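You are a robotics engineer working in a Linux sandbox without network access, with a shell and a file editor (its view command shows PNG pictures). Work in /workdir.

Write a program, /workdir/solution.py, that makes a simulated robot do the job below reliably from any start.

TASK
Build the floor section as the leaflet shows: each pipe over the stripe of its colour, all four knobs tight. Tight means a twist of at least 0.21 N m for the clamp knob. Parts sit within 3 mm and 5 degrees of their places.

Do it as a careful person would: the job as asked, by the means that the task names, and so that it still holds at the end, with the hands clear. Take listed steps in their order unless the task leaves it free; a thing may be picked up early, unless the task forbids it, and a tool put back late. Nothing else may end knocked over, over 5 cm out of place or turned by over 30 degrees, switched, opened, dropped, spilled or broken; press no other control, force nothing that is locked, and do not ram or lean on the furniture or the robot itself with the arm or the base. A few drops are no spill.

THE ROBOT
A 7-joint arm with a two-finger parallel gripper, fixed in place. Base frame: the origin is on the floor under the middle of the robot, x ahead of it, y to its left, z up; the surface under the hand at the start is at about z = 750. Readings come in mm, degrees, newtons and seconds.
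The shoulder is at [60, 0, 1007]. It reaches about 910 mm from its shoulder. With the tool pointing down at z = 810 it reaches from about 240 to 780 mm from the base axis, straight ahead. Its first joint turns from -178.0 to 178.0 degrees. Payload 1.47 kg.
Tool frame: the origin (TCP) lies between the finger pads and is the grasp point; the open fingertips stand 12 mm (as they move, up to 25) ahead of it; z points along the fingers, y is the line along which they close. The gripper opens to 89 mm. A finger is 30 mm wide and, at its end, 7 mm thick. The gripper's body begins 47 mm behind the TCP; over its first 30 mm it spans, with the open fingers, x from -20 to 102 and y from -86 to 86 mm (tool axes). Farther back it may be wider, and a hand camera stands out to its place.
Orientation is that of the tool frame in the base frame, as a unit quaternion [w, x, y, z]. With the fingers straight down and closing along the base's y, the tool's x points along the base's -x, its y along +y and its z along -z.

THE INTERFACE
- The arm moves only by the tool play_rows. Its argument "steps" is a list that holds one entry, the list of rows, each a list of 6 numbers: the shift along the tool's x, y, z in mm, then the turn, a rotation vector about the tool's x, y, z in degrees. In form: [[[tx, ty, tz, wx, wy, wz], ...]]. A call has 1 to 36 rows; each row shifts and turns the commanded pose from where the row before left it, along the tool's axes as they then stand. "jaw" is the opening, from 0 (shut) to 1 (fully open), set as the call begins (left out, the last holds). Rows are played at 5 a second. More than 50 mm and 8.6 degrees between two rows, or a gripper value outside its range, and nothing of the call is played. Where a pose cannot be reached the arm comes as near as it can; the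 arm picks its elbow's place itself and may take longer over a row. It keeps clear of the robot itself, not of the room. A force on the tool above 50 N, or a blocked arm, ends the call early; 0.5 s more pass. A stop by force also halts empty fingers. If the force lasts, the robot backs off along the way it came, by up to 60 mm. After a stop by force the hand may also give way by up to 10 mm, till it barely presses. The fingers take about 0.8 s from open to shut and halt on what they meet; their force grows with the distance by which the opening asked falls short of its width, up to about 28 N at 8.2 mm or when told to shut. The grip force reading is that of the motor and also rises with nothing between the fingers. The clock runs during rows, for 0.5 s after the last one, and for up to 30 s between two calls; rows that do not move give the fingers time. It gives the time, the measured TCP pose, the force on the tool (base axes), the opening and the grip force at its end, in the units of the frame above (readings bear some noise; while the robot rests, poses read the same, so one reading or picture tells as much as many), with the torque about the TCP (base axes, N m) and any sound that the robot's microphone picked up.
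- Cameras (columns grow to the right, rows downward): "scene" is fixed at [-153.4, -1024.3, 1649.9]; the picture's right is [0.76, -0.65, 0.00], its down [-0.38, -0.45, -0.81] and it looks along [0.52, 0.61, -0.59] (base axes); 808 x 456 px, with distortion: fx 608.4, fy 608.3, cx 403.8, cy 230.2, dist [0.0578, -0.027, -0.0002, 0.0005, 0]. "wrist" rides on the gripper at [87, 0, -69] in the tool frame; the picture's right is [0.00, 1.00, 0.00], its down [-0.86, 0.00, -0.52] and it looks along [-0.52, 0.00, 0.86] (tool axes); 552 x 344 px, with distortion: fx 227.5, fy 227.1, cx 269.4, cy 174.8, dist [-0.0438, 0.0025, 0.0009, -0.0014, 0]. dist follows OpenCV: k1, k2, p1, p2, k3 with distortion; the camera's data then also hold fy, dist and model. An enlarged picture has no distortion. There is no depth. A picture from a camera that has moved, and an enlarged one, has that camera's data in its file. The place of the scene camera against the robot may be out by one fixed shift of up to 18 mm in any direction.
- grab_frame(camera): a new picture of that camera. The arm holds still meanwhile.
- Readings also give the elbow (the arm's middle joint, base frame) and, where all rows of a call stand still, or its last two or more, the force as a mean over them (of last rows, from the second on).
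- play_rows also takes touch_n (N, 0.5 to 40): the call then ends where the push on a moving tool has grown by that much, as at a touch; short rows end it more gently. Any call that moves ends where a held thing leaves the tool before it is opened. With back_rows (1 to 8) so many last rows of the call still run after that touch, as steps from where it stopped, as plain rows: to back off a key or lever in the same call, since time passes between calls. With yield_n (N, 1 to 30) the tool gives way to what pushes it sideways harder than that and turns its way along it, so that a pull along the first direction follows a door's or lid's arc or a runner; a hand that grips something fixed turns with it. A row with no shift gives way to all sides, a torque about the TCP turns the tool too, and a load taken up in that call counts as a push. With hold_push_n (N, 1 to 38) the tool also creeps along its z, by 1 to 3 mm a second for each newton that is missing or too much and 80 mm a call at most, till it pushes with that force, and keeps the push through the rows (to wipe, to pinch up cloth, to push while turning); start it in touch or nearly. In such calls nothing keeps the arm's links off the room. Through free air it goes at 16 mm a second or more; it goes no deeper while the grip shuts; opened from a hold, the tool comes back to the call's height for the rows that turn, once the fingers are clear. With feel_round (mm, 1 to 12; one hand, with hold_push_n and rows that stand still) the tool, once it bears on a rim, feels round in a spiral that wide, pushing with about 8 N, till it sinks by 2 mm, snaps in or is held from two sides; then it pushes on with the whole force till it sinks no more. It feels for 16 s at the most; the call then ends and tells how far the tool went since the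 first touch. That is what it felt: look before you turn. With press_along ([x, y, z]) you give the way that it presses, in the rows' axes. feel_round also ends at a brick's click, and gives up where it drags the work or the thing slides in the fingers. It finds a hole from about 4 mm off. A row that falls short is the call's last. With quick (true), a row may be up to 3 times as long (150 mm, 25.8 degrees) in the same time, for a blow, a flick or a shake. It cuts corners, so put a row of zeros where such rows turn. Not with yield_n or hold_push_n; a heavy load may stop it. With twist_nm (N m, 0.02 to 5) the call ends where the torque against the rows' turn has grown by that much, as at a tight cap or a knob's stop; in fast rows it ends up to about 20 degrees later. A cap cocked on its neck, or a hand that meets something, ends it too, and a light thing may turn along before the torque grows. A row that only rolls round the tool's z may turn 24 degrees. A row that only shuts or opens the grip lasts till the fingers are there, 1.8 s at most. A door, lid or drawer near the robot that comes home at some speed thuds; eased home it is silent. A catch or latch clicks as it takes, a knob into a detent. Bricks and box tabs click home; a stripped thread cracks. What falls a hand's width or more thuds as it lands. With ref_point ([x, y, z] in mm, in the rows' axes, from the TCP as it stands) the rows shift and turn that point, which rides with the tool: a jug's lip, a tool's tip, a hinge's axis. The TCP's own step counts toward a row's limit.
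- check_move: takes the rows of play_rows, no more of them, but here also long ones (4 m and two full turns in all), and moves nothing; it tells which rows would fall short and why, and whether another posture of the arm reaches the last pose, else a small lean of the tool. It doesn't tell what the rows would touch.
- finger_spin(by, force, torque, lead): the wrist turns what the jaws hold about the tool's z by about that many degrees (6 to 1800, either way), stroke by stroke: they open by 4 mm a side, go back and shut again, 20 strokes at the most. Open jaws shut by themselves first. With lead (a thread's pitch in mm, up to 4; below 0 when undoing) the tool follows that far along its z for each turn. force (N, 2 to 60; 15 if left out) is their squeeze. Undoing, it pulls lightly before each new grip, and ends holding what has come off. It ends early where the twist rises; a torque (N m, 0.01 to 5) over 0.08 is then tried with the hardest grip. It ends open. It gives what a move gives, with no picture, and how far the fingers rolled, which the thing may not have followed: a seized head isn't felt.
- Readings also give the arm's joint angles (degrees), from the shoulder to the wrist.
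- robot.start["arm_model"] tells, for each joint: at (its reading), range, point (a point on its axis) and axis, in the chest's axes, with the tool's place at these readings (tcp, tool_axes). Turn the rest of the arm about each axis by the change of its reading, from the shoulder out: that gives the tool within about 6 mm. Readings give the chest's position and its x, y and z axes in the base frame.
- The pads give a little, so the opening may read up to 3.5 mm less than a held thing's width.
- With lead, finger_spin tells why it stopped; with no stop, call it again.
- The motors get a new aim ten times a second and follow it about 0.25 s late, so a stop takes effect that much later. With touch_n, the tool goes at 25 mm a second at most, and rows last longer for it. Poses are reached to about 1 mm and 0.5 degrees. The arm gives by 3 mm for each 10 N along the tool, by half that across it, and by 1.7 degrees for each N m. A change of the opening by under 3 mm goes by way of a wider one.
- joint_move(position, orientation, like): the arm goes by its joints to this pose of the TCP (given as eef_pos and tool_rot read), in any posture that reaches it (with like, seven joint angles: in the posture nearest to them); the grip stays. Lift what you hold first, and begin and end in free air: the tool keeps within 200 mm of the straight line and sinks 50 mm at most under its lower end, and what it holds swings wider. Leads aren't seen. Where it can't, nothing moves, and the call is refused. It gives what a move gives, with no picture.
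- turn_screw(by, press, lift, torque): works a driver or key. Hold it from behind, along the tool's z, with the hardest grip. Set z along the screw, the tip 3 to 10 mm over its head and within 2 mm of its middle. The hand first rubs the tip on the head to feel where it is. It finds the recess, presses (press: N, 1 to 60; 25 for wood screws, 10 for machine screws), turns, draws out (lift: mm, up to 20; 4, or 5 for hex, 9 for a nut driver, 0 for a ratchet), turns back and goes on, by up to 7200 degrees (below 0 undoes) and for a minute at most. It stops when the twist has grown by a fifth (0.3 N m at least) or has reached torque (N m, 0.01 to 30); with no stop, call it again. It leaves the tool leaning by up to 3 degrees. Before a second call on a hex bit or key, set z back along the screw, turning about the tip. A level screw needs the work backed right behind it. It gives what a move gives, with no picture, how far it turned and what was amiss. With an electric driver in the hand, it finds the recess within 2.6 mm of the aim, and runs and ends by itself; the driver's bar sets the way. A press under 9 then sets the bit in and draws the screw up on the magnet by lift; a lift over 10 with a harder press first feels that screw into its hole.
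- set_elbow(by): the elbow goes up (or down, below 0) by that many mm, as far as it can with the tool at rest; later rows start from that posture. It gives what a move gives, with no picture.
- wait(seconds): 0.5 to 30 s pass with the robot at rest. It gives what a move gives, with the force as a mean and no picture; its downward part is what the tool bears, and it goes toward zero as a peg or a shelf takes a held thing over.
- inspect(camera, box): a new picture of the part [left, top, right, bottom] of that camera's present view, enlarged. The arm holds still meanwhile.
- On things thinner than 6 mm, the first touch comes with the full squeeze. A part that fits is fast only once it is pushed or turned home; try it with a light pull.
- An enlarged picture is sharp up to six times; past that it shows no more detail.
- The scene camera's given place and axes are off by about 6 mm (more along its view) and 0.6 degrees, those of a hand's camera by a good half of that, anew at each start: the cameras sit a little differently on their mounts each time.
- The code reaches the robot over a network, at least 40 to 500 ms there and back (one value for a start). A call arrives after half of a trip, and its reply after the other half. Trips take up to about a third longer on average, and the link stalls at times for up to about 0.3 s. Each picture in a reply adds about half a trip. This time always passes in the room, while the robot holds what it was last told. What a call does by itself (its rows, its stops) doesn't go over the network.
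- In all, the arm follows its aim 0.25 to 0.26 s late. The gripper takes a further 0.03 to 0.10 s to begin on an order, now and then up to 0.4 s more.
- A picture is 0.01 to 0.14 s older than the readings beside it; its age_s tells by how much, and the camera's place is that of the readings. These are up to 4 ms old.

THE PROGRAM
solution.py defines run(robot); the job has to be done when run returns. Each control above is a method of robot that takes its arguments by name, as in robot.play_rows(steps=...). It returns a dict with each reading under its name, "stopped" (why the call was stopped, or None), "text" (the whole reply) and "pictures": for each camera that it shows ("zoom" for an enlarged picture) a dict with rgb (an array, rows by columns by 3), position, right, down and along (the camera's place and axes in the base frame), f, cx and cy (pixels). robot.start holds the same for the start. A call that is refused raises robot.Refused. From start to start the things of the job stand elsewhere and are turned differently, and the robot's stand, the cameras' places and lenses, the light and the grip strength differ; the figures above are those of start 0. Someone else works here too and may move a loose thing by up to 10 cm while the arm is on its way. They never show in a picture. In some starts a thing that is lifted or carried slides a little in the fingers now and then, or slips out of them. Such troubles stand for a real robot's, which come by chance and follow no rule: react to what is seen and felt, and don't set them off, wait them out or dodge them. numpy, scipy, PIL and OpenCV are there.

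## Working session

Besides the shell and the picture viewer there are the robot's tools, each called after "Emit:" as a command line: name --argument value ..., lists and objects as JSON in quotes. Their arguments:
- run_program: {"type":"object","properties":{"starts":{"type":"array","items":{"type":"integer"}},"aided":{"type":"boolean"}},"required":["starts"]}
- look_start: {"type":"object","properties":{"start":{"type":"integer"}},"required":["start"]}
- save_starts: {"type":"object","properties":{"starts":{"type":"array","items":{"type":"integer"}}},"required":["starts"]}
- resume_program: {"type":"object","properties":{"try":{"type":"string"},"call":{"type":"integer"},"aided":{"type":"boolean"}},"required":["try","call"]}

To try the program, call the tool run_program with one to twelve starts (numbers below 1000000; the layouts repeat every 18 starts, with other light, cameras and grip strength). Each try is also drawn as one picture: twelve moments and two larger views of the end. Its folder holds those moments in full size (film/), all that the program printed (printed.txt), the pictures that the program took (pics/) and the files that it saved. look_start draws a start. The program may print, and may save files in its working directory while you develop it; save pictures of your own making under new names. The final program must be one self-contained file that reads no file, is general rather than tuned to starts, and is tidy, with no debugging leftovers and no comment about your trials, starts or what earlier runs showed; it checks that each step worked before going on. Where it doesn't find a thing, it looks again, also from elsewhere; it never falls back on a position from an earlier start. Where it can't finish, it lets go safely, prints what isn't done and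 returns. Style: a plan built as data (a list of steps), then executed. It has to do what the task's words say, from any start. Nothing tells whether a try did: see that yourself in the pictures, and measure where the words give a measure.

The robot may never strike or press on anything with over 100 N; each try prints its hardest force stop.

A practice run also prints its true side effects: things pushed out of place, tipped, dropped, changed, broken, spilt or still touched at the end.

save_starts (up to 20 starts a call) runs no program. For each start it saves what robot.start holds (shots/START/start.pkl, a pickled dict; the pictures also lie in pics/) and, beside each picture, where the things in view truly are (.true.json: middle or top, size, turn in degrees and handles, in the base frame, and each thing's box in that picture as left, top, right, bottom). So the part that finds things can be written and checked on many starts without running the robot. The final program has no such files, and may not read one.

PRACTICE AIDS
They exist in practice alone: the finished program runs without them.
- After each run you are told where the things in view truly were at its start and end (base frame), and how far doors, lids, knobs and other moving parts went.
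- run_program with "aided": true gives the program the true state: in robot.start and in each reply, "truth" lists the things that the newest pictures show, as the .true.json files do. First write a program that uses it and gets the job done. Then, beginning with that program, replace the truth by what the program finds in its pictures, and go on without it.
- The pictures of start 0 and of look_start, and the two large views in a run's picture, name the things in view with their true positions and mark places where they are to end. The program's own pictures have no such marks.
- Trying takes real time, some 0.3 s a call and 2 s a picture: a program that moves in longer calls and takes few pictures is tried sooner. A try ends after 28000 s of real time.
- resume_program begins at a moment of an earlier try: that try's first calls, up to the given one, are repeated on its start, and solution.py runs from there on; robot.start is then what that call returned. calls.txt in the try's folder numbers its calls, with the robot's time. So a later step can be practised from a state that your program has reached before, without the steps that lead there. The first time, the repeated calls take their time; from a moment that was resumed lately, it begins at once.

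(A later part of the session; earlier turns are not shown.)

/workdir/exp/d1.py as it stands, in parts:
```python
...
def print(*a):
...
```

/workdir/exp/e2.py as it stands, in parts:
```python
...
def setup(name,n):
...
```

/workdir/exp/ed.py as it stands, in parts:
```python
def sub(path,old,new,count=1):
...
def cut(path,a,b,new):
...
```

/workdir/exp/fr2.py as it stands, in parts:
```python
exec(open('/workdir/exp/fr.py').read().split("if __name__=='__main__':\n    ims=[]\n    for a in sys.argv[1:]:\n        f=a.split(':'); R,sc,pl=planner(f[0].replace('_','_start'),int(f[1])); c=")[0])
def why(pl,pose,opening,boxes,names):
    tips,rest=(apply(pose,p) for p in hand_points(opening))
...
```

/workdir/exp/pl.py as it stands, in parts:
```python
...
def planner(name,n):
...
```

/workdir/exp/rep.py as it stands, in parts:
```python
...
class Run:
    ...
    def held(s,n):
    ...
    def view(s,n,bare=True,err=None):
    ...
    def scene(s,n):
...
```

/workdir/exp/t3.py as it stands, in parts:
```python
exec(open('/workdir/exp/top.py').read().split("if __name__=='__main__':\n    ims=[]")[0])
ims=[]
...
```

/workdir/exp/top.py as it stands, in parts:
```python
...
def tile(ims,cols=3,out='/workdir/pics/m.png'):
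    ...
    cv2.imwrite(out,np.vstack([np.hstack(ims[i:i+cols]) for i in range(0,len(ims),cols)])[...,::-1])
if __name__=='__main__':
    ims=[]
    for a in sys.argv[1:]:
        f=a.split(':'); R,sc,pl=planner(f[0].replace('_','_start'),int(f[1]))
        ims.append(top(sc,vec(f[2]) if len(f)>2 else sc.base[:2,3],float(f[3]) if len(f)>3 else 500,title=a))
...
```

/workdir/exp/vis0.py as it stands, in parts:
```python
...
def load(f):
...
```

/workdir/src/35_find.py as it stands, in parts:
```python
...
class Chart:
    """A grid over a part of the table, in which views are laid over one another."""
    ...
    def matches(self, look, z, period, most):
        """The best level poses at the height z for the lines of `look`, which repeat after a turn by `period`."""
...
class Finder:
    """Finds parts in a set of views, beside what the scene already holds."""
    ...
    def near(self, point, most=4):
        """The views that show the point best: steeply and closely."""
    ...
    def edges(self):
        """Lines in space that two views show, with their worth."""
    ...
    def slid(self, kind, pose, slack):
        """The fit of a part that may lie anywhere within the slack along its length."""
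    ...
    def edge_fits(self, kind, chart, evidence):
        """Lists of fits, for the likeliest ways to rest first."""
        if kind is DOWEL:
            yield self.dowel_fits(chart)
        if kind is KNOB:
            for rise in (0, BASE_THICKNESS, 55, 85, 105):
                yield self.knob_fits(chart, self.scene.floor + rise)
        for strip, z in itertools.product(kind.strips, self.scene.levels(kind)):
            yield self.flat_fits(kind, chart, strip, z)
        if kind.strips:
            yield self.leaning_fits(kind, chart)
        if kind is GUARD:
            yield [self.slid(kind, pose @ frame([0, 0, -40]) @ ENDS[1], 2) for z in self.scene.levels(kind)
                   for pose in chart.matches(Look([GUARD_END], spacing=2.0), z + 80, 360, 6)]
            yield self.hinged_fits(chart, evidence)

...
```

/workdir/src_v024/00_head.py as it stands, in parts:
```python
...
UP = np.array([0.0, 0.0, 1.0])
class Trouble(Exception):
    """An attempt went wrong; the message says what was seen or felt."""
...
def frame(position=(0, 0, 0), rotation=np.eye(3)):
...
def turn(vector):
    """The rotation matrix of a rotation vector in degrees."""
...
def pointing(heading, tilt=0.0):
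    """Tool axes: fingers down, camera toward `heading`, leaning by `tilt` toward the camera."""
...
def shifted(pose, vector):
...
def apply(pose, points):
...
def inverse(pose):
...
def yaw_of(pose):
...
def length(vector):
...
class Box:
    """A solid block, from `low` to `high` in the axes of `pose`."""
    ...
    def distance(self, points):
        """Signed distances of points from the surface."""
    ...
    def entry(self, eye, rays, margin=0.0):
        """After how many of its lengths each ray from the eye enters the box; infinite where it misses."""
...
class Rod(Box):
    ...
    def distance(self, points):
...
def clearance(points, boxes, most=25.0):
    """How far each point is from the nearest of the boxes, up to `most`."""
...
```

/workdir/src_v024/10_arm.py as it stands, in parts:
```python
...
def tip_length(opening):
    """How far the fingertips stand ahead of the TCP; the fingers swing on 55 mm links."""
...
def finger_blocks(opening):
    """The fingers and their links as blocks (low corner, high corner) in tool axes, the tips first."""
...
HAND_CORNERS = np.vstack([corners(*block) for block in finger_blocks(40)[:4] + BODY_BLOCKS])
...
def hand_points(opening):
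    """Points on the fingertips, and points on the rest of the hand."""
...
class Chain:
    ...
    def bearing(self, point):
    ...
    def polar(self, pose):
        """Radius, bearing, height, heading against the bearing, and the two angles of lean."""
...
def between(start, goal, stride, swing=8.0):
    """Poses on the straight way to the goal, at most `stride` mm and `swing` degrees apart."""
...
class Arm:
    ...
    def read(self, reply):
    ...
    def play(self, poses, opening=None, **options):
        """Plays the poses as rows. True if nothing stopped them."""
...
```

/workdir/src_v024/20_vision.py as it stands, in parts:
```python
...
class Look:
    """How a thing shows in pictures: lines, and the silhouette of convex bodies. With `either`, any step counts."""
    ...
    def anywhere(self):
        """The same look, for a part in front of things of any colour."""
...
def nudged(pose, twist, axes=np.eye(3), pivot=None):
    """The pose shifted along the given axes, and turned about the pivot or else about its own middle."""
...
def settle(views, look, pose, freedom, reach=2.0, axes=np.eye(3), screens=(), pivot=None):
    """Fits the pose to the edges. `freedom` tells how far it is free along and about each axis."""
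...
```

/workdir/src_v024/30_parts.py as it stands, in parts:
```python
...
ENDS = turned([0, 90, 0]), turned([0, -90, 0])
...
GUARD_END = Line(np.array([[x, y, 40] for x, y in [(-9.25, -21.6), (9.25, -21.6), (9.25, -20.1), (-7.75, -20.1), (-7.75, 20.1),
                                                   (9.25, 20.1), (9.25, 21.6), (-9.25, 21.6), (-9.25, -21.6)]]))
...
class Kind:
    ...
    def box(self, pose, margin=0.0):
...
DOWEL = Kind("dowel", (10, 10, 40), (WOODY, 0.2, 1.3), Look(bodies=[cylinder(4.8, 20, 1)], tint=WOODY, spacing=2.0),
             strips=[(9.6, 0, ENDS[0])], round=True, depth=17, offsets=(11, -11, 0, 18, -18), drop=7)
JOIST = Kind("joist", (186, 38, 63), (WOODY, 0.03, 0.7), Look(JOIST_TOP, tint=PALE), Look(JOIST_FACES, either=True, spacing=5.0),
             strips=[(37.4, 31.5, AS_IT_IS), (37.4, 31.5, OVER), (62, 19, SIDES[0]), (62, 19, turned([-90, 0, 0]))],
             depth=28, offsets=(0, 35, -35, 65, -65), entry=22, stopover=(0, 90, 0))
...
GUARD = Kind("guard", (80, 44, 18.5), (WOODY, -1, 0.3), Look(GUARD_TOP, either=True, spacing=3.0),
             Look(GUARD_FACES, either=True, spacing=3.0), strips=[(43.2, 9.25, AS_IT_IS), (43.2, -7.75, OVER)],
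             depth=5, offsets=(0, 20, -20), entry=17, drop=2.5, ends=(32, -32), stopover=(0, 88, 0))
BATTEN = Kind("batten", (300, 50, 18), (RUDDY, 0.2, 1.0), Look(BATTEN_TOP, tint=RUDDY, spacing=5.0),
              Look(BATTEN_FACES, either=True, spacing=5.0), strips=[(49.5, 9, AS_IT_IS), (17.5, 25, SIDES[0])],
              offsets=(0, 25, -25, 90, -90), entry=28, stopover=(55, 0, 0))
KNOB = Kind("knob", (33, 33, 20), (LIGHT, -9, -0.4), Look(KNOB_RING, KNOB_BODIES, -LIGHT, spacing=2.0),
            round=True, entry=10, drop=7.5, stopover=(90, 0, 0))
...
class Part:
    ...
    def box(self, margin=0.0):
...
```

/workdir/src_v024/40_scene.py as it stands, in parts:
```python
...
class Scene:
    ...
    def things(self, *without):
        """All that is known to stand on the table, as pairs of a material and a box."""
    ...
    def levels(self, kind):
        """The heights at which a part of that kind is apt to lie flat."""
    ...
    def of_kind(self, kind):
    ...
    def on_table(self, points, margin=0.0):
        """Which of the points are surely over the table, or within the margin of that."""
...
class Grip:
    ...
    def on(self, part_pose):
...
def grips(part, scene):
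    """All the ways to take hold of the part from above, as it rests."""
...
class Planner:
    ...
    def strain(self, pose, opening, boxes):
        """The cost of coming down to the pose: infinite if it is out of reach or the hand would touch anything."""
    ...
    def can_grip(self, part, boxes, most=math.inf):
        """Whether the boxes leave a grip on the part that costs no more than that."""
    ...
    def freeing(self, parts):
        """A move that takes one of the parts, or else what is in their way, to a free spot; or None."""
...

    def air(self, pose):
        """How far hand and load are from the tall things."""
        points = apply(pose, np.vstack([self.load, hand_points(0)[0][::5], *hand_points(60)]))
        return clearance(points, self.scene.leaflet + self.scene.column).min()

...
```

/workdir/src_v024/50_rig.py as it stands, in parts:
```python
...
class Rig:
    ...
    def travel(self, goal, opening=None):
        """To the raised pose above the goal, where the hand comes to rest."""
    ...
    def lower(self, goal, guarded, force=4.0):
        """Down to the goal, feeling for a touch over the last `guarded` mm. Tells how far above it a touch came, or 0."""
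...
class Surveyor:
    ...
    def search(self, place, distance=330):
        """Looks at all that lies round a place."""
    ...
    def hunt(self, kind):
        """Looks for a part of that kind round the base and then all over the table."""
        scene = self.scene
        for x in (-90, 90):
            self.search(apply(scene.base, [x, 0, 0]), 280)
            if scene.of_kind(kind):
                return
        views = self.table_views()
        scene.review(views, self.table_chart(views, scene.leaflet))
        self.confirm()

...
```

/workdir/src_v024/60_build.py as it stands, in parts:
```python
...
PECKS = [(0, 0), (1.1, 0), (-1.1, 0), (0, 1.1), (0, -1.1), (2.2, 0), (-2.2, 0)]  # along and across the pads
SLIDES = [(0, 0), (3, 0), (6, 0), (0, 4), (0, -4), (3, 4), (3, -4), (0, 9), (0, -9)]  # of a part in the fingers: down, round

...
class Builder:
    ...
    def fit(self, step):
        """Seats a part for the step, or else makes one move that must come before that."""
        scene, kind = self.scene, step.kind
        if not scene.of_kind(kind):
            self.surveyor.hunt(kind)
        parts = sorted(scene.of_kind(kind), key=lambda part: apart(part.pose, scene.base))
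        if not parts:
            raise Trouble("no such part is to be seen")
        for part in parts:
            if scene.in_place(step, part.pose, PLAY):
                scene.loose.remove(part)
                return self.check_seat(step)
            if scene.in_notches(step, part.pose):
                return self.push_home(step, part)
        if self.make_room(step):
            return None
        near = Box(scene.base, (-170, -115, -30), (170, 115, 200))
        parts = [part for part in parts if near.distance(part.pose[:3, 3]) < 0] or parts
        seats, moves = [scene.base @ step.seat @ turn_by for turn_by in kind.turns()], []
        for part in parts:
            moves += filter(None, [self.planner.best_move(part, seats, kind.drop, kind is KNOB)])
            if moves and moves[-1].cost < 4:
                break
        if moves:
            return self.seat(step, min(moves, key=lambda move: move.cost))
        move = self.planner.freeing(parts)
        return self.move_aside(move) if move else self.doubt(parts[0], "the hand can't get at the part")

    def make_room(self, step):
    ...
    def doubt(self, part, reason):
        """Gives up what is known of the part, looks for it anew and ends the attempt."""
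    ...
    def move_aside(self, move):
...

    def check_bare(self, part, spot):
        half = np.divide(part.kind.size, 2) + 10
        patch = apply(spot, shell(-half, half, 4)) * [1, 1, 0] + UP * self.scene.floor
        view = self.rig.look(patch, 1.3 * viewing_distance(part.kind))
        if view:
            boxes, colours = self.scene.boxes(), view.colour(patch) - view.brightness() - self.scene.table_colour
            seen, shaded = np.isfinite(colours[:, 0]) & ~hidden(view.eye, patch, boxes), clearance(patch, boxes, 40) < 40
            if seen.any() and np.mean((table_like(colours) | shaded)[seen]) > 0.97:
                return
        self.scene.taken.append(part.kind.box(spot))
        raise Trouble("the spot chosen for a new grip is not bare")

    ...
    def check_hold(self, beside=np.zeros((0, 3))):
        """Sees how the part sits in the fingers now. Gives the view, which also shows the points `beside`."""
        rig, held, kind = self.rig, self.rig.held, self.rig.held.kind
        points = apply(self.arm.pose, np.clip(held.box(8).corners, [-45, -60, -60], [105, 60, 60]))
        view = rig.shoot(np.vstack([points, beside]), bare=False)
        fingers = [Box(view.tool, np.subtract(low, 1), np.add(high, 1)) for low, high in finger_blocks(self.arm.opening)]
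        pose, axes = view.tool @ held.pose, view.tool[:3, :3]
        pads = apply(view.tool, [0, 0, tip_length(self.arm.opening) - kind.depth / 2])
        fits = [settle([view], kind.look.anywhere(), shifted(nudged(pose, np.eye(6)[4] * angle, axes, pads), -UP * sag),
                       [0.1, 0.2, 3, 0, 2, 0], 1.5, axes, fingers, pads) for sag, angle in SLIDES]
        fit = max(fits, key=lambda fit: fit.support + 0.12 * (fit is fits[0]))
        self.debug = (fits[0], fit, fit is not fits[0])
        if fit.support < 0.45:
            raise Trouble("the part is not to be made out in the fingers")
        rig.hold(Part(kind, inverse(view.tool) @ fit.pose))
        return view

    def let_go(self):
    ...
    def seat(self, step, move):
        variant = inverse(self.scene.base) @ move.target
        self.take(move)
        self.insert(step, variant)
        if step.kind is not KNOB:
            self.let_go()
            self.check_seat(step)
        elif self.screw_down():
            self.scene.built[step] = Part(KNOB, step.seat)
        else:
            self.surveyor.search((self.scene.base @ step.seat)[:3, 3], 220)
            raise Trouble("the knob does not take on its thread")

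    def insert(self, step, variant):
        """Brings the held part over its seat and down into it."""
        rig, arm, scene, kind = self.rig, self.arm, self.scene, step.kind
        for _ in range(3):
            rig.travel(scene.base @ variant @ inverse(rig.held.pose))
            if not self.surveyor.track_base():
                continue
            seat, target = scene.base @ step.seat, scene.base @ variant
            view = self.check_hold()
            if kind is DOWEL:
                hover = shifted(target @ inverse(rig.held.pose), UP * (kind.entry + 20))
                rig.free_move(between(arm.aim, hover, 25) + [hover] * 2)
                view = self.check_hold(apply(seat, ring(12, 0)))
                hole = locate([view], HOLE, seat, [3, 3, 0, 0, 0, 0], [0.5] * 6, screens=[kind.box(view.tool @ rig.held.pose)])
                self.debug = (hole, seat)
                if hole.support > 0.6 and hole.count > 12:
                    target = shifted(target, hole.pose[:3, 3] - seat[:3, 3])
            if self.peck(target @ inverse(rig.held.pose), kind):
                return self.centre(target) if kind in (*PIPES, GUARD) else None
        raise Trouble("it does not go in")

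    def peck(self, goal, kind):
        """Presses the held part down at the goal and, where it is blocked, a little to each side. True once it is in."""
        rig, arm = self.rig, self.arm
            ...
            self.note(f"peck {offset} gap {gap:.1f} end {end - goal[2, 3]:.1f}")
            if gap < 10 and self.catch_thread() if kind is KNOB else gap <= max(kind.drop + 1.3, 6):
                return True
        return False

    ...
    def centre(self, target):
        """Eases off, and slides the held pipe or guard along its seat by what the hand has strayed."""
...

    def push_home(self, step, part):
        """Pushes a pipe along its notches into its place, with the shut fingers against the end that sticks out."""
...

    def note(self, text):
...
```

View /workdir/pics/m.png

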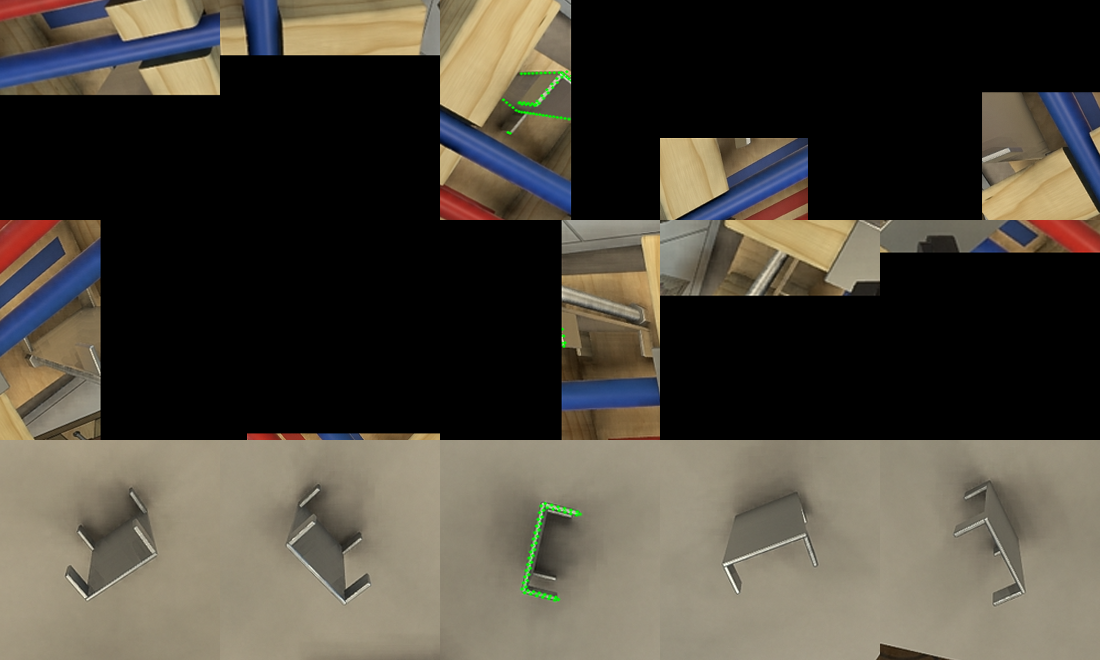

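```bash
cd /workdir && export OMP_NUM_THREADS=1; cat > exp/t1.py <<'E'
exec(open('/workdir/exp/e2.py').read())
S=[s for s in pickle.load(open('data/set.pkl','rb')) if s[2]=='guard' and s[3] and 80<s[3][1]<100 and (s[3][0][2]>812 or 785<s[3][0][2]<795)]
for name,n,_,(c,t,yw) in S:
    R,sc,views,chart=setup(name,n); F=Finder(views,sc); out=[]
    z=min(sc.levels(GUARD),key=lambda z:abs(z+40-c[2]))
    for look,ch in ((Look([GUARD_END], spacing=2.0),chart),(Look([GUARD_END],either=True, spacing=2.0),chart),(Look([GUARD_END], spacing=2.0),Chart(views,chart.low,chart.high,chart.screens,1.0))):
        t0=time.time(); ms=ch.matches(look, z + 80, 360, 40)
        out.append(([i for i,p in enumerate(ms) if length(p[:2,3]-c[:2])<4][:1],round(time.time()-t0,1)))
    print(name,n,c,len(F.near(np.array(c))),out)
E
python3 exp/t1.py
```

```text
021_start27 459 [519.0, 102.0, 816.0] 4 [([0], 0.4), ([1], 0.3), ([0], 2.4)]
021_start27 469 [519.0, 102.0, 816.0] 3 [([], 0.1), ([], 0.1), ([], 1.1)]
021_start27 490 [519.0, 102.0, 816.0] 4 [([0], 0.2), ([4], 0.2), ([0], 1.1)]
023_start35 318 [593.0, 122.0, 816.0] 4 [([0], 0.3), ([7], 0.4), ([0], 2.6)]
023_start35 328 [593.0, 122.0, 816.0] 4 [([0], 0.2), ([], 0.2), ([0], 1.1)]
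023_start35 414 [593.0, 122.0, 816.0] 2 [([], 0.2), ([], 0.2), ([], 1.7)]
024_start46 950 [600.0, -359.0, 790.0] 4 [([6], 0.1), ([0], 0.2), ([0], 1.1)]
```

```bash
cd /workdir && cat > /tmp/p.py <<'E'
exec(open('/workdir/exp/ed.py').read())
sub('src/35_find.py','''            yield [self.slid(kind, pose @ frame([0, 0, -40]) @ ENDS[1], 2) for z in self.scene.levels(kind)
                   for pose in chart.matches(Look([GUARD_END], spacing=2.0), z + 80, 360, 6)]
''','''            fine = Chart(chart.views, chart.low, chart.high, chart.screens, 1.0)
            yield [self.slid(kind, pose @ frame([0, 0, -40]) @ ENDS[1], 2) for z in self.scene.levels(kind)
                   for pose in fine.matches(Look([GUARD_END], spacing=2.0), z + 80, 360, 6)]
''')
sub('src/50_rig.py','''        for x in (-90, 90):
            self.search(apply(scene.base, [x, 0, 0]), 280)
''','''        rows, columns, distance = [([-110, 110], [-80, 80], 230), ([-90, 90], [0], 280), ([-175, 0, 175], [0], 240)][self.rounds % 3]
        for x, y in itertools.product(rows, columns):
            self.search(apply(scene.base, [x, y, 0]), distance)
''')
E
python3 /tmp/p.py; cat > exp/pk.py <<'E'
import glob,re,sys,numpy as np,collections
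from scipy.spatial.transform import Rotation as Ro
kind=sys.argv[1]; ok=collections.Counter()
for d in sorted(glob.glob('runs/02[3-9]_start*')+glob.glob('runs/03*_start*')):
    cur=None
    for l in open(d+'/log.txt'):
        if l.startswith(' '): continue
        m=re.match(r'#(\d+) t\d+ take (.*?) at \[(.*?)\].*held \[(.*?)\]',l)
        if m:
            h=np.array(m[4].split(),float); R=Ro.from_rotvec(h[3:],degrees=True).as_matrix()
            cur=dict(n=m[1],k=m[2],tilt=np.degrees(np.arccos(abs(R[2,2]))),h=h[:3],ev=[]); continue
        if not cur or kind not in cur['k']: continue
        m=re.search(r'peck .* gap (\S+)',l)
        if m: cur['ev'].append(m[1])
        if 'MOVED' in l: cur['ev'].append('M'+re.search(r'still (\S+)',l)[1]+'>'+re.search(r'slid (.*?) MOVED',l)[1].replace('  ',' '))
        m=re.search(r'seat_fit .* sup (\S+) .* d \[(.*?)\]',l)
        if m and cur['ev']:
            gaps=[e for e in cur['ev'] if e[0]!='M']
            if len(gaps)==1 and float(gaps[0])<float(sys.argv[2]): ok[round(cur['tilt']/10)*10]+=1
            else: print(d[5:],cur['n'],f"tilt {cur['tilt']:.0f}",cur['h'],' '.join(cur['ev']),'| sup',m[1],m[2])
            cur=None
        if 'does not go in' in l: print(d[5:],cur['n'],f"tilt {cur['tilt']:.0f}",cur['h'],' '.join(cur['ev']),'FAIL'); cur=None
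print(sorted(ok.items()))
E
python3 exp/pk.py dowel 3; python3 exp/pk.py joist 2; python3 exp/pk.py batten 2 | cut -c1-200
```

```text
023_start19 221 tilt 50 [-1.7  0.  30. ] M0.77>0.96 [ 1.  0. -1.1] r4.0 8.4 9.1 8.5 8.2 | sup 0.88 -0.1 -1.2  0. 
023_start27 180 tilt 30 [-6.4 -0.  25.6] 14.9 1.2 | sup 0.88 0.7 0.6 0. 
023_start34 230 tilt 60 [-1.8 -0.  29.3] 7.7 | sup 0.69 -0.8 -0.6  0. 
024_start36 293 tilt 60 [-1.4 -0.  29.1] 8.5 8.4 8.3 | sup 0.76 0.5 0.5 0. 
024_start37 214 tilt 50 [-1.4 -0.  30.1] 6.8 | sup 0.81 -0.8 -0.7  0. 
024_start39 278 tilt 40 [-4.8 -0.  29.3] M0.68>0.84 [ 0.8 0. -1.7] r3.9 18.4 18.3 18.4 17.8 17.6 16.9 17.2 M0.58>0.80 [-0.8 -0.1 -0.3] r-4.3 M0.55>0.72 [ 1.9 -0.  0.4] r-0.2 16.4 15.1 13.4 10.9 7.6 | sup 0.62 0.2 0.  0. 
024_start41 136 tilt 0 [-0.4 -0.  28.5] 15.5 0.4 | sup 0.94  0.7 -0.7  0. 
024_start46 245 tilt 50 [-2.3  0.  29.5] 8.4 8.4 17.3 17.2 17.5 8.6 17.2 17.1 16.6 16.6 15.6 14.6 12.1 8.6 M0.38>0.68 [-0.9 -0. -1.5] r-4.0 10.3 10.3 10.3 10.4 10.2 10.3 10.3 FAIL
024_start46 502 tilt 40 [-5.4  0.  28.7] 8.2 | sup 0.75 -0.1 -0.6  0. 
024_start47 272 tilt 50 [-2.2  0.  29.4] 8.2 | sup 1.00 0.1 0.8 0. 
024_start47 373 tilt 60 [-2.2  0.  29.3] 7.3 | sup 0.65 -0.6  0.3  0. 
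024_start51 217 tilt 60 [-1.2  0.  28.6] 8.2 | sup 0.88 0.1 0.9 0. 
024_start53 251 tilt 60 [-1.9 -0.  29.2] 7.2 | sup 0.88 0.2 0.2 0. 
024_start53 303 tilt 60 [-2.1 -0.  29.4] 6.8 | sup 0.82 0.4 0.3 0. 
[(0, 112), (10, 7), (20, 3), (30, 2)]
024_start39 478 tilt 0 [-1.   0.  26.8] 6.4 6.2 5.9 | sup 0.54  3.5 -0.3 -0.1
[(0, 48), (20, 3)]
024_start47 668 tilt 0 [89.9  0.  19.1] 20.1 20.0 20.1 19.8 25.7 27.6 19.9 19.6 19.3 19.6 19.9 19.6 27.1 19.7 19.3 27.2 19.6 19.4 19.4 27.3 19.5 FAIL
024_start47 799 tilt 0 [90.8 -0.  20.3] 20.0 25.2 20.2 20.2 19.8 27.1 19.7 FAIL
024_start47 874 tilt 0 [90.7  0.  19.4] 20.5 28.0 20.2 20.4 26.7 27.9 20.2 26.2 19.9 20.2 20.3 20.0 27.6 20.1 FAIL
024_start47 977 tilt 0 [90.9  0.  19.4] 20.9 27.3 20.7 20.5 28.1 28.3 20.5 26.6 28.0 20.0 19.8 20.2 27.5 19.8 FAIL
024_start47 1081 tilt 0 [89.8  0.  20.5]  FAIL
024_start47 1132 tilt 0 [-0.8  0.  19.9] 24.6 26.8 21.1 21.1 27.1 28.3 20.6 21.0 26.8 20.7 20.9 26.8 27.5 21.0 20.3 20.3 20.3 20.5 20.7 27.9 20.2 FAIL
[(0, 22)]
```

```bash
cd /workdir && export OMP_NUM_THREADS=1; python3 exp/dbg.py 024_47:630:batten:542,79,860 024_47:640:batten:542,79,860;  python3 exp/fr2.py 024_47:631:batten:542,79 024_47:641:batten:542,79 024_38:653:knob:558,113; python3 - <<'E'
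import pickle
S=pickle.load(open('runs/024_start47/state.pkl','rb'))
for n in sorted(S):
    if 608<n<680: print(n,[(t['centre'],t['tilt'],t['yaw']) for t in S[n]['truth'] if 'batten' in t['name'] and t['centre'][2]>800],end=' ')
E
```

```text
024_47:630:batten:542,79,860 found ['batten [543.1  79.6 857.1] y-91 t44 0.70 n1179'] truth [([449.0, -105.0, 759.0], 0)] hints 0
   batten [543.1  79.6 857.1] y-91 t44  sup 0.70 n 1179 fill 0.34 score 0.87 possible True
   batten [543.1  79.6 857.3] y-91 t44  sup 0.70 n 1179 fill 0.34 score 0.86 possible True
   batten [541.9  78.  862.8] y-91 t32  sup 0.72 n 981 fill 0.27 score 0.85 possible True
   batten [541.9  78.1 862.2] y-91 t32  sup 0.71 n 1043 fill 0.27 score 0.84 possible True
   batten [541.9  78.1 862.3] y-91 t32  sup 0.70 n 1043 fill 0.27 score 0.84 possible True
   batten [550.8  79.3 847.6] y89 t72  sup 0.53 n 797 fill 0.48 score 0.77 possible False
024_47:640:batten:542,79,860 found ['batten [542.   77.8 861.8] y-91 t32 0.71 n1011'] truth [([449.0, -105.0, 759.0], 0)] hints 0
   batten [542.   77.8 861.8] y-91 t32  sup 0.71 n 1011 fill 0.28 score 0.84 possible True
   batten [543.2  79.  856.8] y-91 t44  sup 0.64 n 1144 fill 0.34 score 0.81 possible True
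   batten [542.4  77.9 859. ] y89 t42  sup 0.65 n 1179 fill 0.30 score 0.80 possible True
   batten [551.6  79.3 846.8] y89 t74  sup 0.53 n 767 fill 0.49 score 0.77 possible False
   batten [543.9  79.1 855.1] y-91 t47  sup 0.60 n 1148 fill 0.35 score 0.77 possible True
   batten [543.8  78.9 856.1] y-91 t9  sup 0.61 n 853 fill 0.25 score 0.73 possible True
024_47:631:batten:542,79
  batten [543.1  79.4 857.3  34.3 -35.  -86.2] cover None [('tips joist', 94), ('body stud', 44), ('tips blue pipe', 28), ('body joist', 28), ('body red pipe', 6)]
    spots 8 8 way False
024_47:641:batten:542,79
  batten [542.   77.8 861.8  25.2 -25.3 -88.8] cover None [('tips joist', 82), ('OK', 42), ('reach', 27), ('tips blue pipe', 25), ('tips guard', 22), ('body joist', 2)]
    spots 8 8 way True
024_38:653:knob:558,113
  knob [558.4 113.6 759.7 157.5 -87.2  -0. ] cover None [('tips leaflet', 346), ('tips base', 64), ('body leaflet', 57), ('body stud', 11), ('body joist', 2)]
    spots 8 8 way False
612 [] 614 [] 616 [] 618 [] 620 [] 622 [] 624 [] 626 [] 628 [] 630 [] 632 [] 634 [] 636 [] 638 [] 640 [] 642 [] 644 [] 646 [] 648 [] 650 [] 652 [] 654 [] 656 [] 658 [] 660 [] 662 [] 670 [([571.0, 105.0, 903.0], 0, 87.0)] 671 [([571.0, 105.0, 903.0], 0, 87.0)] 
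```

View /workdir/pics/m.png

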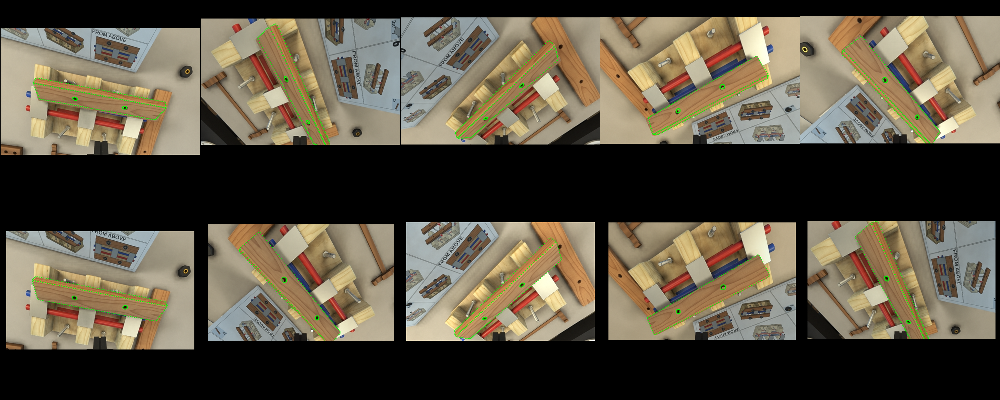

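```bash
cd /workdir && export OMP_NUM_THREADS=1; cat > exp/t1.py <<'E'
exec(open('/workdir/exp/fr2.py').read().split("for a in sys.argv[1:]:\n    f=a.split(':'); R,sc,pl=planner(f[0].replace('_','_start'),int(f[1])); c=vec(f[3]); print(a)")[0])
R,sc,pl=planner('024_start38',653); p=sc.of_kind(KNOB)[0]; th=sc.things(p); names=[str(getattr(m,'name',m)) for m,_ in th]
print(apply(inverse(sc.base),p.pose[:3,3]),[b.distance(p.pose[:3,3]) for b in sc.leaflet],yaw_of(sc.base))
out=[]
for g in grips(p,sc):
    pose=g.on(p.pose); tips,rest=(apply(pose,q) for q in hand_points(g.opening))
    a=min((clearance(tips,[b]).min()-.5,n,'tip') for (_,b),n in zip(th,names)); b=min((clearance(rest,[b]).min()-3.5,n,'body') for (_,b),n in zip(th,names))
    out.append((min(a[0],b[0]),pl.chain.polar(pose)[3:].round(),g.opening,a,b))
for o in sorted(out,key=lambda o:-o[0])[:6]: print(o)
R,sc,pl=planner('024_start47',631); p=min(sc.of_kind(BATTEN),key=lambda p:p.pose[2,2]); th=sc.things(p); names=[str(getattr(m,'name',m)) for m,_ in th]
for o in range(-120,121,15):
    BATTEN.offsets=(o,); print(o,collections.Counter(why(pl,g.on(p.pose),g.opening,[b for _,b in th],names) for g in grips(p,sc)).most_common())
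E
python3 exp/t1.py
```

```text
[-26.9 119.  -16.4] [np.float64(23.377657570106), np.float64(97.60342382731722), np.float64(177.60342382731722)] -83.47406006299448
(np.float64(-11.188904724177224), array([169.,   0.,   0.]), 47, (np.float64(6.12412265688414), 'base', 'tip'), (np.float64(-11.188904724177224), 'guard', 'body'))
(np.float64(-11.188904724177224), array([169.,   0.,   0.]), 40, (np.float64(6.396753738759742), 'base', 'tip'), (np.float64(-11.188904724177224), 'guard', 'body'))
(np.float64(-11.280327813427107), array([-176.,    0.,    0.]), 47, (np.float64(0.61842041845604), 'leaflet', 'tip'), (np.float64(-11.280327813427107), 'guard', 'body'))
(np.float64(-11.280327813427107), array([-176.,    0.,    0.]), 40, (np.float64(1.0396443641714228), 'leaflet', 'tip'), (np.float64(-11.280327813427107), 'guard', 'body'))
(np.float64(-11.719672186572097), array([-161.,    0.,    0.]), 47, (np.float64(-4.348492057901154), 'leaflet', 'tip'), (np.float64(-11.719672186572097), 'batten', 'body'))
(np.float64(-11.719672186572097), array([-161.,    0.,    0.]), 40, (np.float64(-3.20185698403057), 'leaflet', 'tip'), (np.float64(-11.719672186572097), 'batten', 'body'))
-120 [('tips joist', 36), ('body stud', 4)]
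-105 [('tips joist', 24), ('tips blue pipe', 7), ('body stud', 4), ('body joist', 4), ('body red pipe', 1)]
-90 [('tips joist', 18), ('body stud', 8), ('tips blue pipe', 6), ('body joist', 6), ('body red pipe', 2)]
-75 [('tips joist', 17), ('body stud', 9), ('body joist', 6), ('tips blue pipe', 5), ('body red pipe', 3)]
-60 [('tips joist', 19), ('body stud', 9), ('tips blue pipe', 6), ('body red pipe', 4), ('body joist', 2)]
-45 [('tips joist', 16), ('body stud', 10), ('body joist', 8), ('tips blue pipe', 5), ('body red pipe', 1)]
-30 [('tips joist', 12), ('body stud', 12), ('body joist', 7), ('tips blue pipe', 7), ('body red pipe', 2)]
-15 [('tips joist', 16), ('body stud', 8), ('tips blue pipe', 8), ('body joist', 6), ('body red pipe', 2)]
0 [('tips joist', 32), ('body stud', 8)]
15 [('tips joist', 22), ('tips blue pipe', 8), ('body stud', 7), ('body joist', 3)]
30 [('tips joist', 16), ('body stud', 12), ('tips blue pipe', 7), ('body joist', 4), ('body red pipe', 1)]
45 [('tips joist', 18), ('body stud', 8), ('body joist', 6), ('tips blue pipe', 5), ('body red pipe', 3)]
60 [('tips joist', 19), ('body stud', 9), ('tips blue pipe', 6), ('body red pipe', 4), ('body joist', 2)]
75 [('tips joist', 18), ('body stud', 10), ('body joist', 6), ('tips blue pipe', 5), ('body red pipe', 1)]
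90 [('tips joist', 14), ('body stud', 10), ('body joist', 8), ('tips blue pipe', 6), ('body red pipe', 2)]
105 [('tips joist', 18), ('body joist', 8), ('tips blue pipe', 7), ('body stud', 4), ('body red pipe', 3)]
120 [('tips joist', 30), ('body stud', 4), ('body red pipe', 4), ('body joist', 2)]
```

```bash
cd /workdir && export OMP_NUM_THREADS=1; cat > /tmp/p.py <<'E'
exec(open('/workdir/exp/ed.py').read())
sub('src/40_scene.py','''    def air(self, pose):''','''    def shifts_to_open(self, part, boxes):
        """The shifts, the shortest first, by which the part would slide to where the hand can get at it."""
        scene, points = self.scene, apply(part.pose, part.kind.points()) + 3 * UP
        snug = min(clearance(points, boxes).min(), 0) - 1.5
        ways = [turn([0, 0, yaw]) @ scene.base[:3, 0] for yaw in range(0, 360, 15)]
        for reach in range(10, 240, 10):
            ways = [way for way in ways if clearance(points + way * reach, boxes).min() > snug and scene.on_table(points + way * reach).all()]
            for way in ways if reach % 40 == 0 else ():
                if all(self.can_grip(Part(part.kind, shifted(part.pose, way * reach * share)), boxes, 15) for share in (0.75, 1)):
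                    yield way * reach

    def dragging(self, part):
        """A pose with the shut fingers on the part's top, and a shift that drags it into the open; or None."""
        boxes, above = self.scene.boxes(part) + self.scene.column, part.pose[:3, 3] + 200 * UP
        top = above - UP * part.box().entry(above, -UP)
        poses = [frame(top, pointing(heading, tilt)) @ frame([0, 0, -tip_length(0)]) for tilt in (0, 10, -10, 20, -20) for heading in range(0, 360, 15)]
        poses = sorted((self.strain(pose, 0, boxes) + 10 * length(pose[:2, 2]), i, pose) for i, pose in enumerate(poses))
        for shift in itertools.islice(self.shifts_to_open(part, boxes), 12):
            for cost, _, pose in poses:
                if cost < math.inf and all(self.strain(on, 0, boxes) < math.inf for on in between(pose, shifted(pose, shift), 20)):
                    return pose, shift
        return None

    def air(self, pose):''')
sub('src/60_build.py','''        move = self.planner.freeing(parts)
        return self.move_aside(move) if move else self.doubt(parts[0], "the hand can't get at the part")
''','''        move = self.planner.freeing(parts)
        return self.move_aside(move) if move else self.drag(parts[0])
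''')
sub('src/60_build.py','''    def check_bare(self''','''    def drag(self, part):
        """Draws a part that is hemmed in over its support, with the shut fingers pressing lightly on its top."""
        rig, arm = self.rig, self.arm
        pose, shift = self.planner.dragging(part) or self.doubt(part, "the hand can't get at the part")
        rig.travel(pose, 0)
        if not 2 < rig.lower(shifted(pose, -10 * UP), 35, 3) < 20:
            self.doubt(part, "the part's top is not felt where it is seen")
        pressed = frame([*arm.aim[:2, 3], arm.pose[2, 3] - 2.5], arm.aim[:3, :3])
        arm.play([pressed] * 3)
        self.note(f"pressed {arm.force}")
        arm.play(between(pressed, shifted(pressed, shift), 5), touch_n=14)
        self.note(f"dragged {arm.force} {arm.stopped}")
        self.scene.loose.remove(part)
        self.surveyor.search(part.pose[:3, 3] + shift / 2)

    def check_bare(self''')
sub('src/60_build.py','''        fits = [settle([view], kind.look.anywhere(), shifted''','''        look = kind.look if len(kind.look.edges(view, pose)[0]) else kind.all_round
        fits = [settle([view], look.anywhere(), shifted''')
sub('src/60_build.py','(0, 9), (0, -9)]','(0, 9), (0, -9), (0, 16), (0, -16)]')
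E
python3 /tmp/p.py; cat > exp/t1.py <<'E'
exec(open('/workdir/exp/top.py').read().split("if __name__=='__main__':\n    ims=[]\n    for a in sys.argv[1:]:\n        f=a.split(':'); R,sc,pl=planner")[0])
ims=[]
for name,n,kind,c in (('024_start36',397,JOIST,[555,140]),('024_start38',653,KNOB,[558,113]),('024_start47',631,BATTEN,[542,79])):
    R,sc,pl=planner(name,n); p=min(sc.of_kind(kind),key=lambda p:length(p.pose[:2,3]-c)); t=time.time(); d=pl.dragging(p)
    print(name,d and (pl.chain.polar(d[0]),d[1]),time.time()-t)
    ims.append(top(sc,c,300,extra=[(kind.box(shifted(p.pose,d[1])).corners,(255,0,0)),(apply(d[0],HAND_CORNERS[:64]),(0,0,255))] if d else ()))
tile(ims)
R=Run('024_start44'); v=R.view(383,False); h=R.held(383); pose=v.tool@h.pose
print(len(JOIST.look.edges(v,pose)[0])); fingers=[Box(v.tool,np.subtract(l,1),np.add(hh,1)) for l,hh in finger_blocks(v.op)]; axes=v.tool[:3,:3]; pads=apply(v.tool,[0,0,tip_length(v.op)-14])
for sag,angle in SLIDES:
    f=settle([v],JOIST.all_round,shifted(nudged(pose,np.eye(6)[4]*angle,axes,pads),-UP*sag),[0.1,0.2,3,0,2,0],1.5,axes,fingers,pads); print(sag,angle,round(f.support,2),f.count,wt(inverse(pose)@f.pose))
E
python3 exp/t1.py
```

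```text
024_start36 (array([514.8,  15.8, 812.3,  29.2,   0. ,  -0. ]), array([34. , 72.4,  0. ])) 2.0945794582366943
024_start38 None 1.5712404251098633
024_start47 (array([489.6,   9.3, 894. ,   5.7,   0. ,  -0. ]), array([ 27. , -29.5,   0. ])) 0.7937283515930176
0
0 0 0.95 22 [-0.3 -0.1 -0.8  0.  -0.4  0. ]
3 0 0.42 24 [ 0.3 -0.  -2.7  0.  -0.   0. ]
6 0 0.38 24 [ 0.  -0.  -6.1  0.  -0.1  0. ]
0 4 0.82 22 [-0.4  0.  -4.9  0.  -3.2  0. ]
0 -4 0.86 22 [ 0.4 -0.   5.6 -0.   4.1 -0. ]
3 4 0.33 24 [ 0.1  0.  -8.3  0.  -3.9  0. ]
3 -4 0.42 24 [ 0.7 -0.1  3.  -0.   4.1 -0. ]
0 9 0.5 22 [  0.1   0.  -12.2   0.   -8.5   0. ]
0 -9 0.86 22 [ 1.6 -0.  12.2 -0.   8.5 -0. ]
0 16 0.36 22 [  2.2   0.  -21.3   0.  -15.4   0. ]
0 -16 0.45 22 [ 3.7  0.  21.5 -0.  15.7 -0. ]
```

View /workdir/pics/m.png

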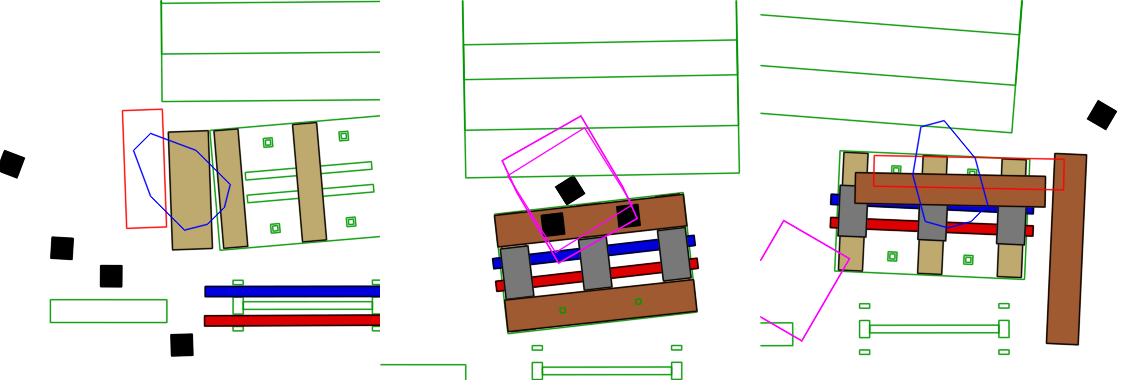

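```bash
cd /workdir && export OMP_NUM_THREADS=1; cat > exp/t2.py <<'E'
exec(open('/workdir/exp/fr2.py').read().split("for a in sys.argv[1:]:\n    f=a.split(':'); R,sc,pl=planner(f[0].replace('_','_start'),int(f[1])); c=vec(f[3]); print(a)")[0])
R,sc,pl=planner('024_start38',653); p=sc.of_kind(KNOB)[0]; th=sc.things(p); names=[str(getattr(m,'name',m)) for m,_ in th]; boxes=[b for _,b in th]
print(list(pl.shifts_to_open(p,boxes)))
top=p.pose[:3,3]+10*UP; out=[]
for heading in range(0,360,5):
  for tilt in range(-20,21,5):
    pose=frame(top, pointing(heading, tilt)) @ frame([0, 0, -tip_length(0)]); tips,rest=(apply(pose,q) for q in hand_points(0))
    a=min((round(clearance(tips,[b]).min()-.5,1),n,'tip') for (_,b),n in zip(th,names)); b=min((round(clearance(rest,[b]).min()-3.5,1),n,'body') for (_,b),n in zip(th,names))
    out.append((min(a[0],b[0]),heading,tilt,a,b,pose))
for o in sorted(out,key=lambda o:-o[0])[:8]: print(o[:5],why(pl,o[5],0,boxes,names))
print(pl.chain.bearing(top))
E
python3 exp/t2.py | sed 's/np.float64//g'
```

```text
[array([-22.7, 198.7,   0. ])]
((2.4), 195, 10, ((8.4), 'base', 'tip'), ((2.4), 'knob', 'body')) reach
((-0.2), 200, 10, ((8.0), 'base', 'tip'), ((-0.2), 'knob', 'body')) body knob
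((-2.6), 190, 10, ((8.9), 'base', 'tip'), ((-2.6), 'knob', 'body')) body knob
((-2.7), 190, 5, ((8.4), 'base', 'tip'), ((-2.7), 'batten', 'body')) body batten
((-3.2), 215, 15, ((8.2), 'base', 'tip'), ((-3.2), 'batten', 'body')) body leaflet
((-3.8), 210, 15, ((8.2), 'base', 'tip'), ((-3.8), 'leaflet', 'body')) body leaflet
((-4.0), 205, 10, ((7.8), 'base', 'tip'), ((-4.0), 'knob', 'body')) body batten
((-5.2), 205, 15, ((8.4), 'base', 'tip'), ((-5.2), 'leaflet', 'body')) body leaflet
12.816070895175212
```

```bash
cd /workdir && export OMP_NUM_THREADS=1; cat > /tmp/p.py <<'E'
exec(open('/workdir/exp/ed.py').read())
cut('src/40_scene.py','    def shifts_to_open','    def air(','''    def shifts_to_open(self, part, boxes):
        """The shifts, the shortest first, by which the part would slide to where the hand can get at it."""
        scene, points = self.scene, apply(part.pose, part.kind.points())
        tips = np.vstack([box.corners for box in boxes])

        def room(shift):
            return min(clearance(points + shift + 3 * UP, boxes).min(), part.box().distance(tips - shift - 3 * UP).min())

        ways, snug = [turn([0, 0, yaw]) @ scene.base[:3, 0] for yaw in range(0, 360, 15)], min(room(0), 0) - 1.5
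        for reach in range(5, 205, 5):
            ways = [way for way in ways if room(way * reach) > snug and scene.on_table(points + way * reach).all()]
            for shift in sorted((way * reach for way in ways if reach % 40 == 0), key=room, reverse=True):
                if all(self.can_grip(Part(part.kind, shifted(part.pose, shift * share)), boxes, 15) for share in (0.75, 1)):
                    yield shift

    def dragging(self, part):
        """A pose with the shut fingers on the part's top, and a shift that drags it into the open; or None."""
        boxes, above = self.scene.boxes(part) + self.scene.column, part.pose[:3, 3] + 200 * UP
        top = above - UP * part.box().entry(above, -UP)
        poses = [frame(top, pointing(heading, tilt)) @ frame([0, 0, -tip_length(0)])
                 for tilt in (0, 10, -10) for heading in range(0, 360, 15)]
        poses.sort(key=lambda pose: self.strain(pose, 0, boxes) + 10 * length(pose[:2, 2]))
        for shift, pose in itertools.product(itertools.islice(self.shifts_to_open(part, boxes), 8), poses[:20]):
            if all(self.strain(on, 0, boxes) < math.inf for on in [pose, *between(pose, shifted(pose, shift), 20)]):
                return pose, shift
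        return None

''')
sub('src/60_build.py','''            if self.peck(target @ inverse(rig.held.pose), kind):
                return self.centre(target) if kind in (*PIPES, GUARD) else None
        raise''','''            if self.peck(target @ inverse(rig.held.pose), kind):
                if kind in (*PIPES, GUARD):
                    self.centre(target)
                return (arm.pose @ rig.held.pose - target)[2, 3]
        raise''')
sub('src/60_build.py','''        """Brings the held part over its seat and down into it."""''','''        """Brings the held part over its seat and down into it. Tells how far short of the bottom it stays."""''')
sub('src/60_build.py','''        self.insert(step, variant)
        if step.kind is not KNOB:
            self.let_go()
''','''        short = self.insert(step, variant)
        if step.kind is not KNOB:
            self.let_go()
            if short > 3 and step.kind in (DOWEL, JOIST, BATTEN):
                self.press_home(step)
''')
sub('src/60_build.py','gap <= max(kind.drop + 1.3, 6)','gap <= max(kind.drop + 4, 6)')
sub('src/60_build.py','''    def push_home(self''','''    def press_home(self, step):
        """Presses on the part with the shut fingers, since it was let go above its seat."""
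        seat, boxes = self.scene.base @ step.seat, self.scene.boxes()
        top = seat @ frame([0, 0, step.kind.size[2] / 2 + tip_length(0)])
        pose = min((top @ frame(rotation=pointing(yaw)) for yaw in range(0, 360, 90)), key=lambda pose: self.planner.strain(pose, 0, boxes))
        self.rig.travel(pose, 0)
        proud = self.rig.lower(shifted(pose, -4 * UP), 30, 10) - 4
        self.note(f"proud {proud:.1f}")
        if proud > 2.5:
            self.scene.loose.append(Part(step.kind, shifted(seat, UP * max(proud, 3.5))))
            raise Trouble(f"the part stands {proud:.0f} mm proud")

    def push_home(self''')
E
python3 /tmp/p.py; python3 exp/t1.py | head -3; cat exp/build.sh exp/nospin.py exp/short.py
```

```text
024_start36 (array([514.8,  15.8, 812.3,  29.2,   0. ,  -0. ]), array([14. , 78.8,  0. ])) 1.9398910999298096
024_start38 None 1.6583428382873535
024_start47 (array([489.6,   9.3, 894. ,   5.7,   0. ,  -0. ]), array([ -3.6, -79.9,   0. ])) 3.0143983364105225
cd /workdir; cat src/*.py "$@" > solution.py; python3 -m py_compile solution.py

_plan=leaflet_plan
def leaflet_plan(): return [s for s in _plan() if s.action!='tighten']
Builder.screw_down=lambda s:(s.let_go(),True)[1]

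_plan2=leaflet_plan
def leaflet_plan(): return _plan2()[3:5]+_plan2()[-1:]
```

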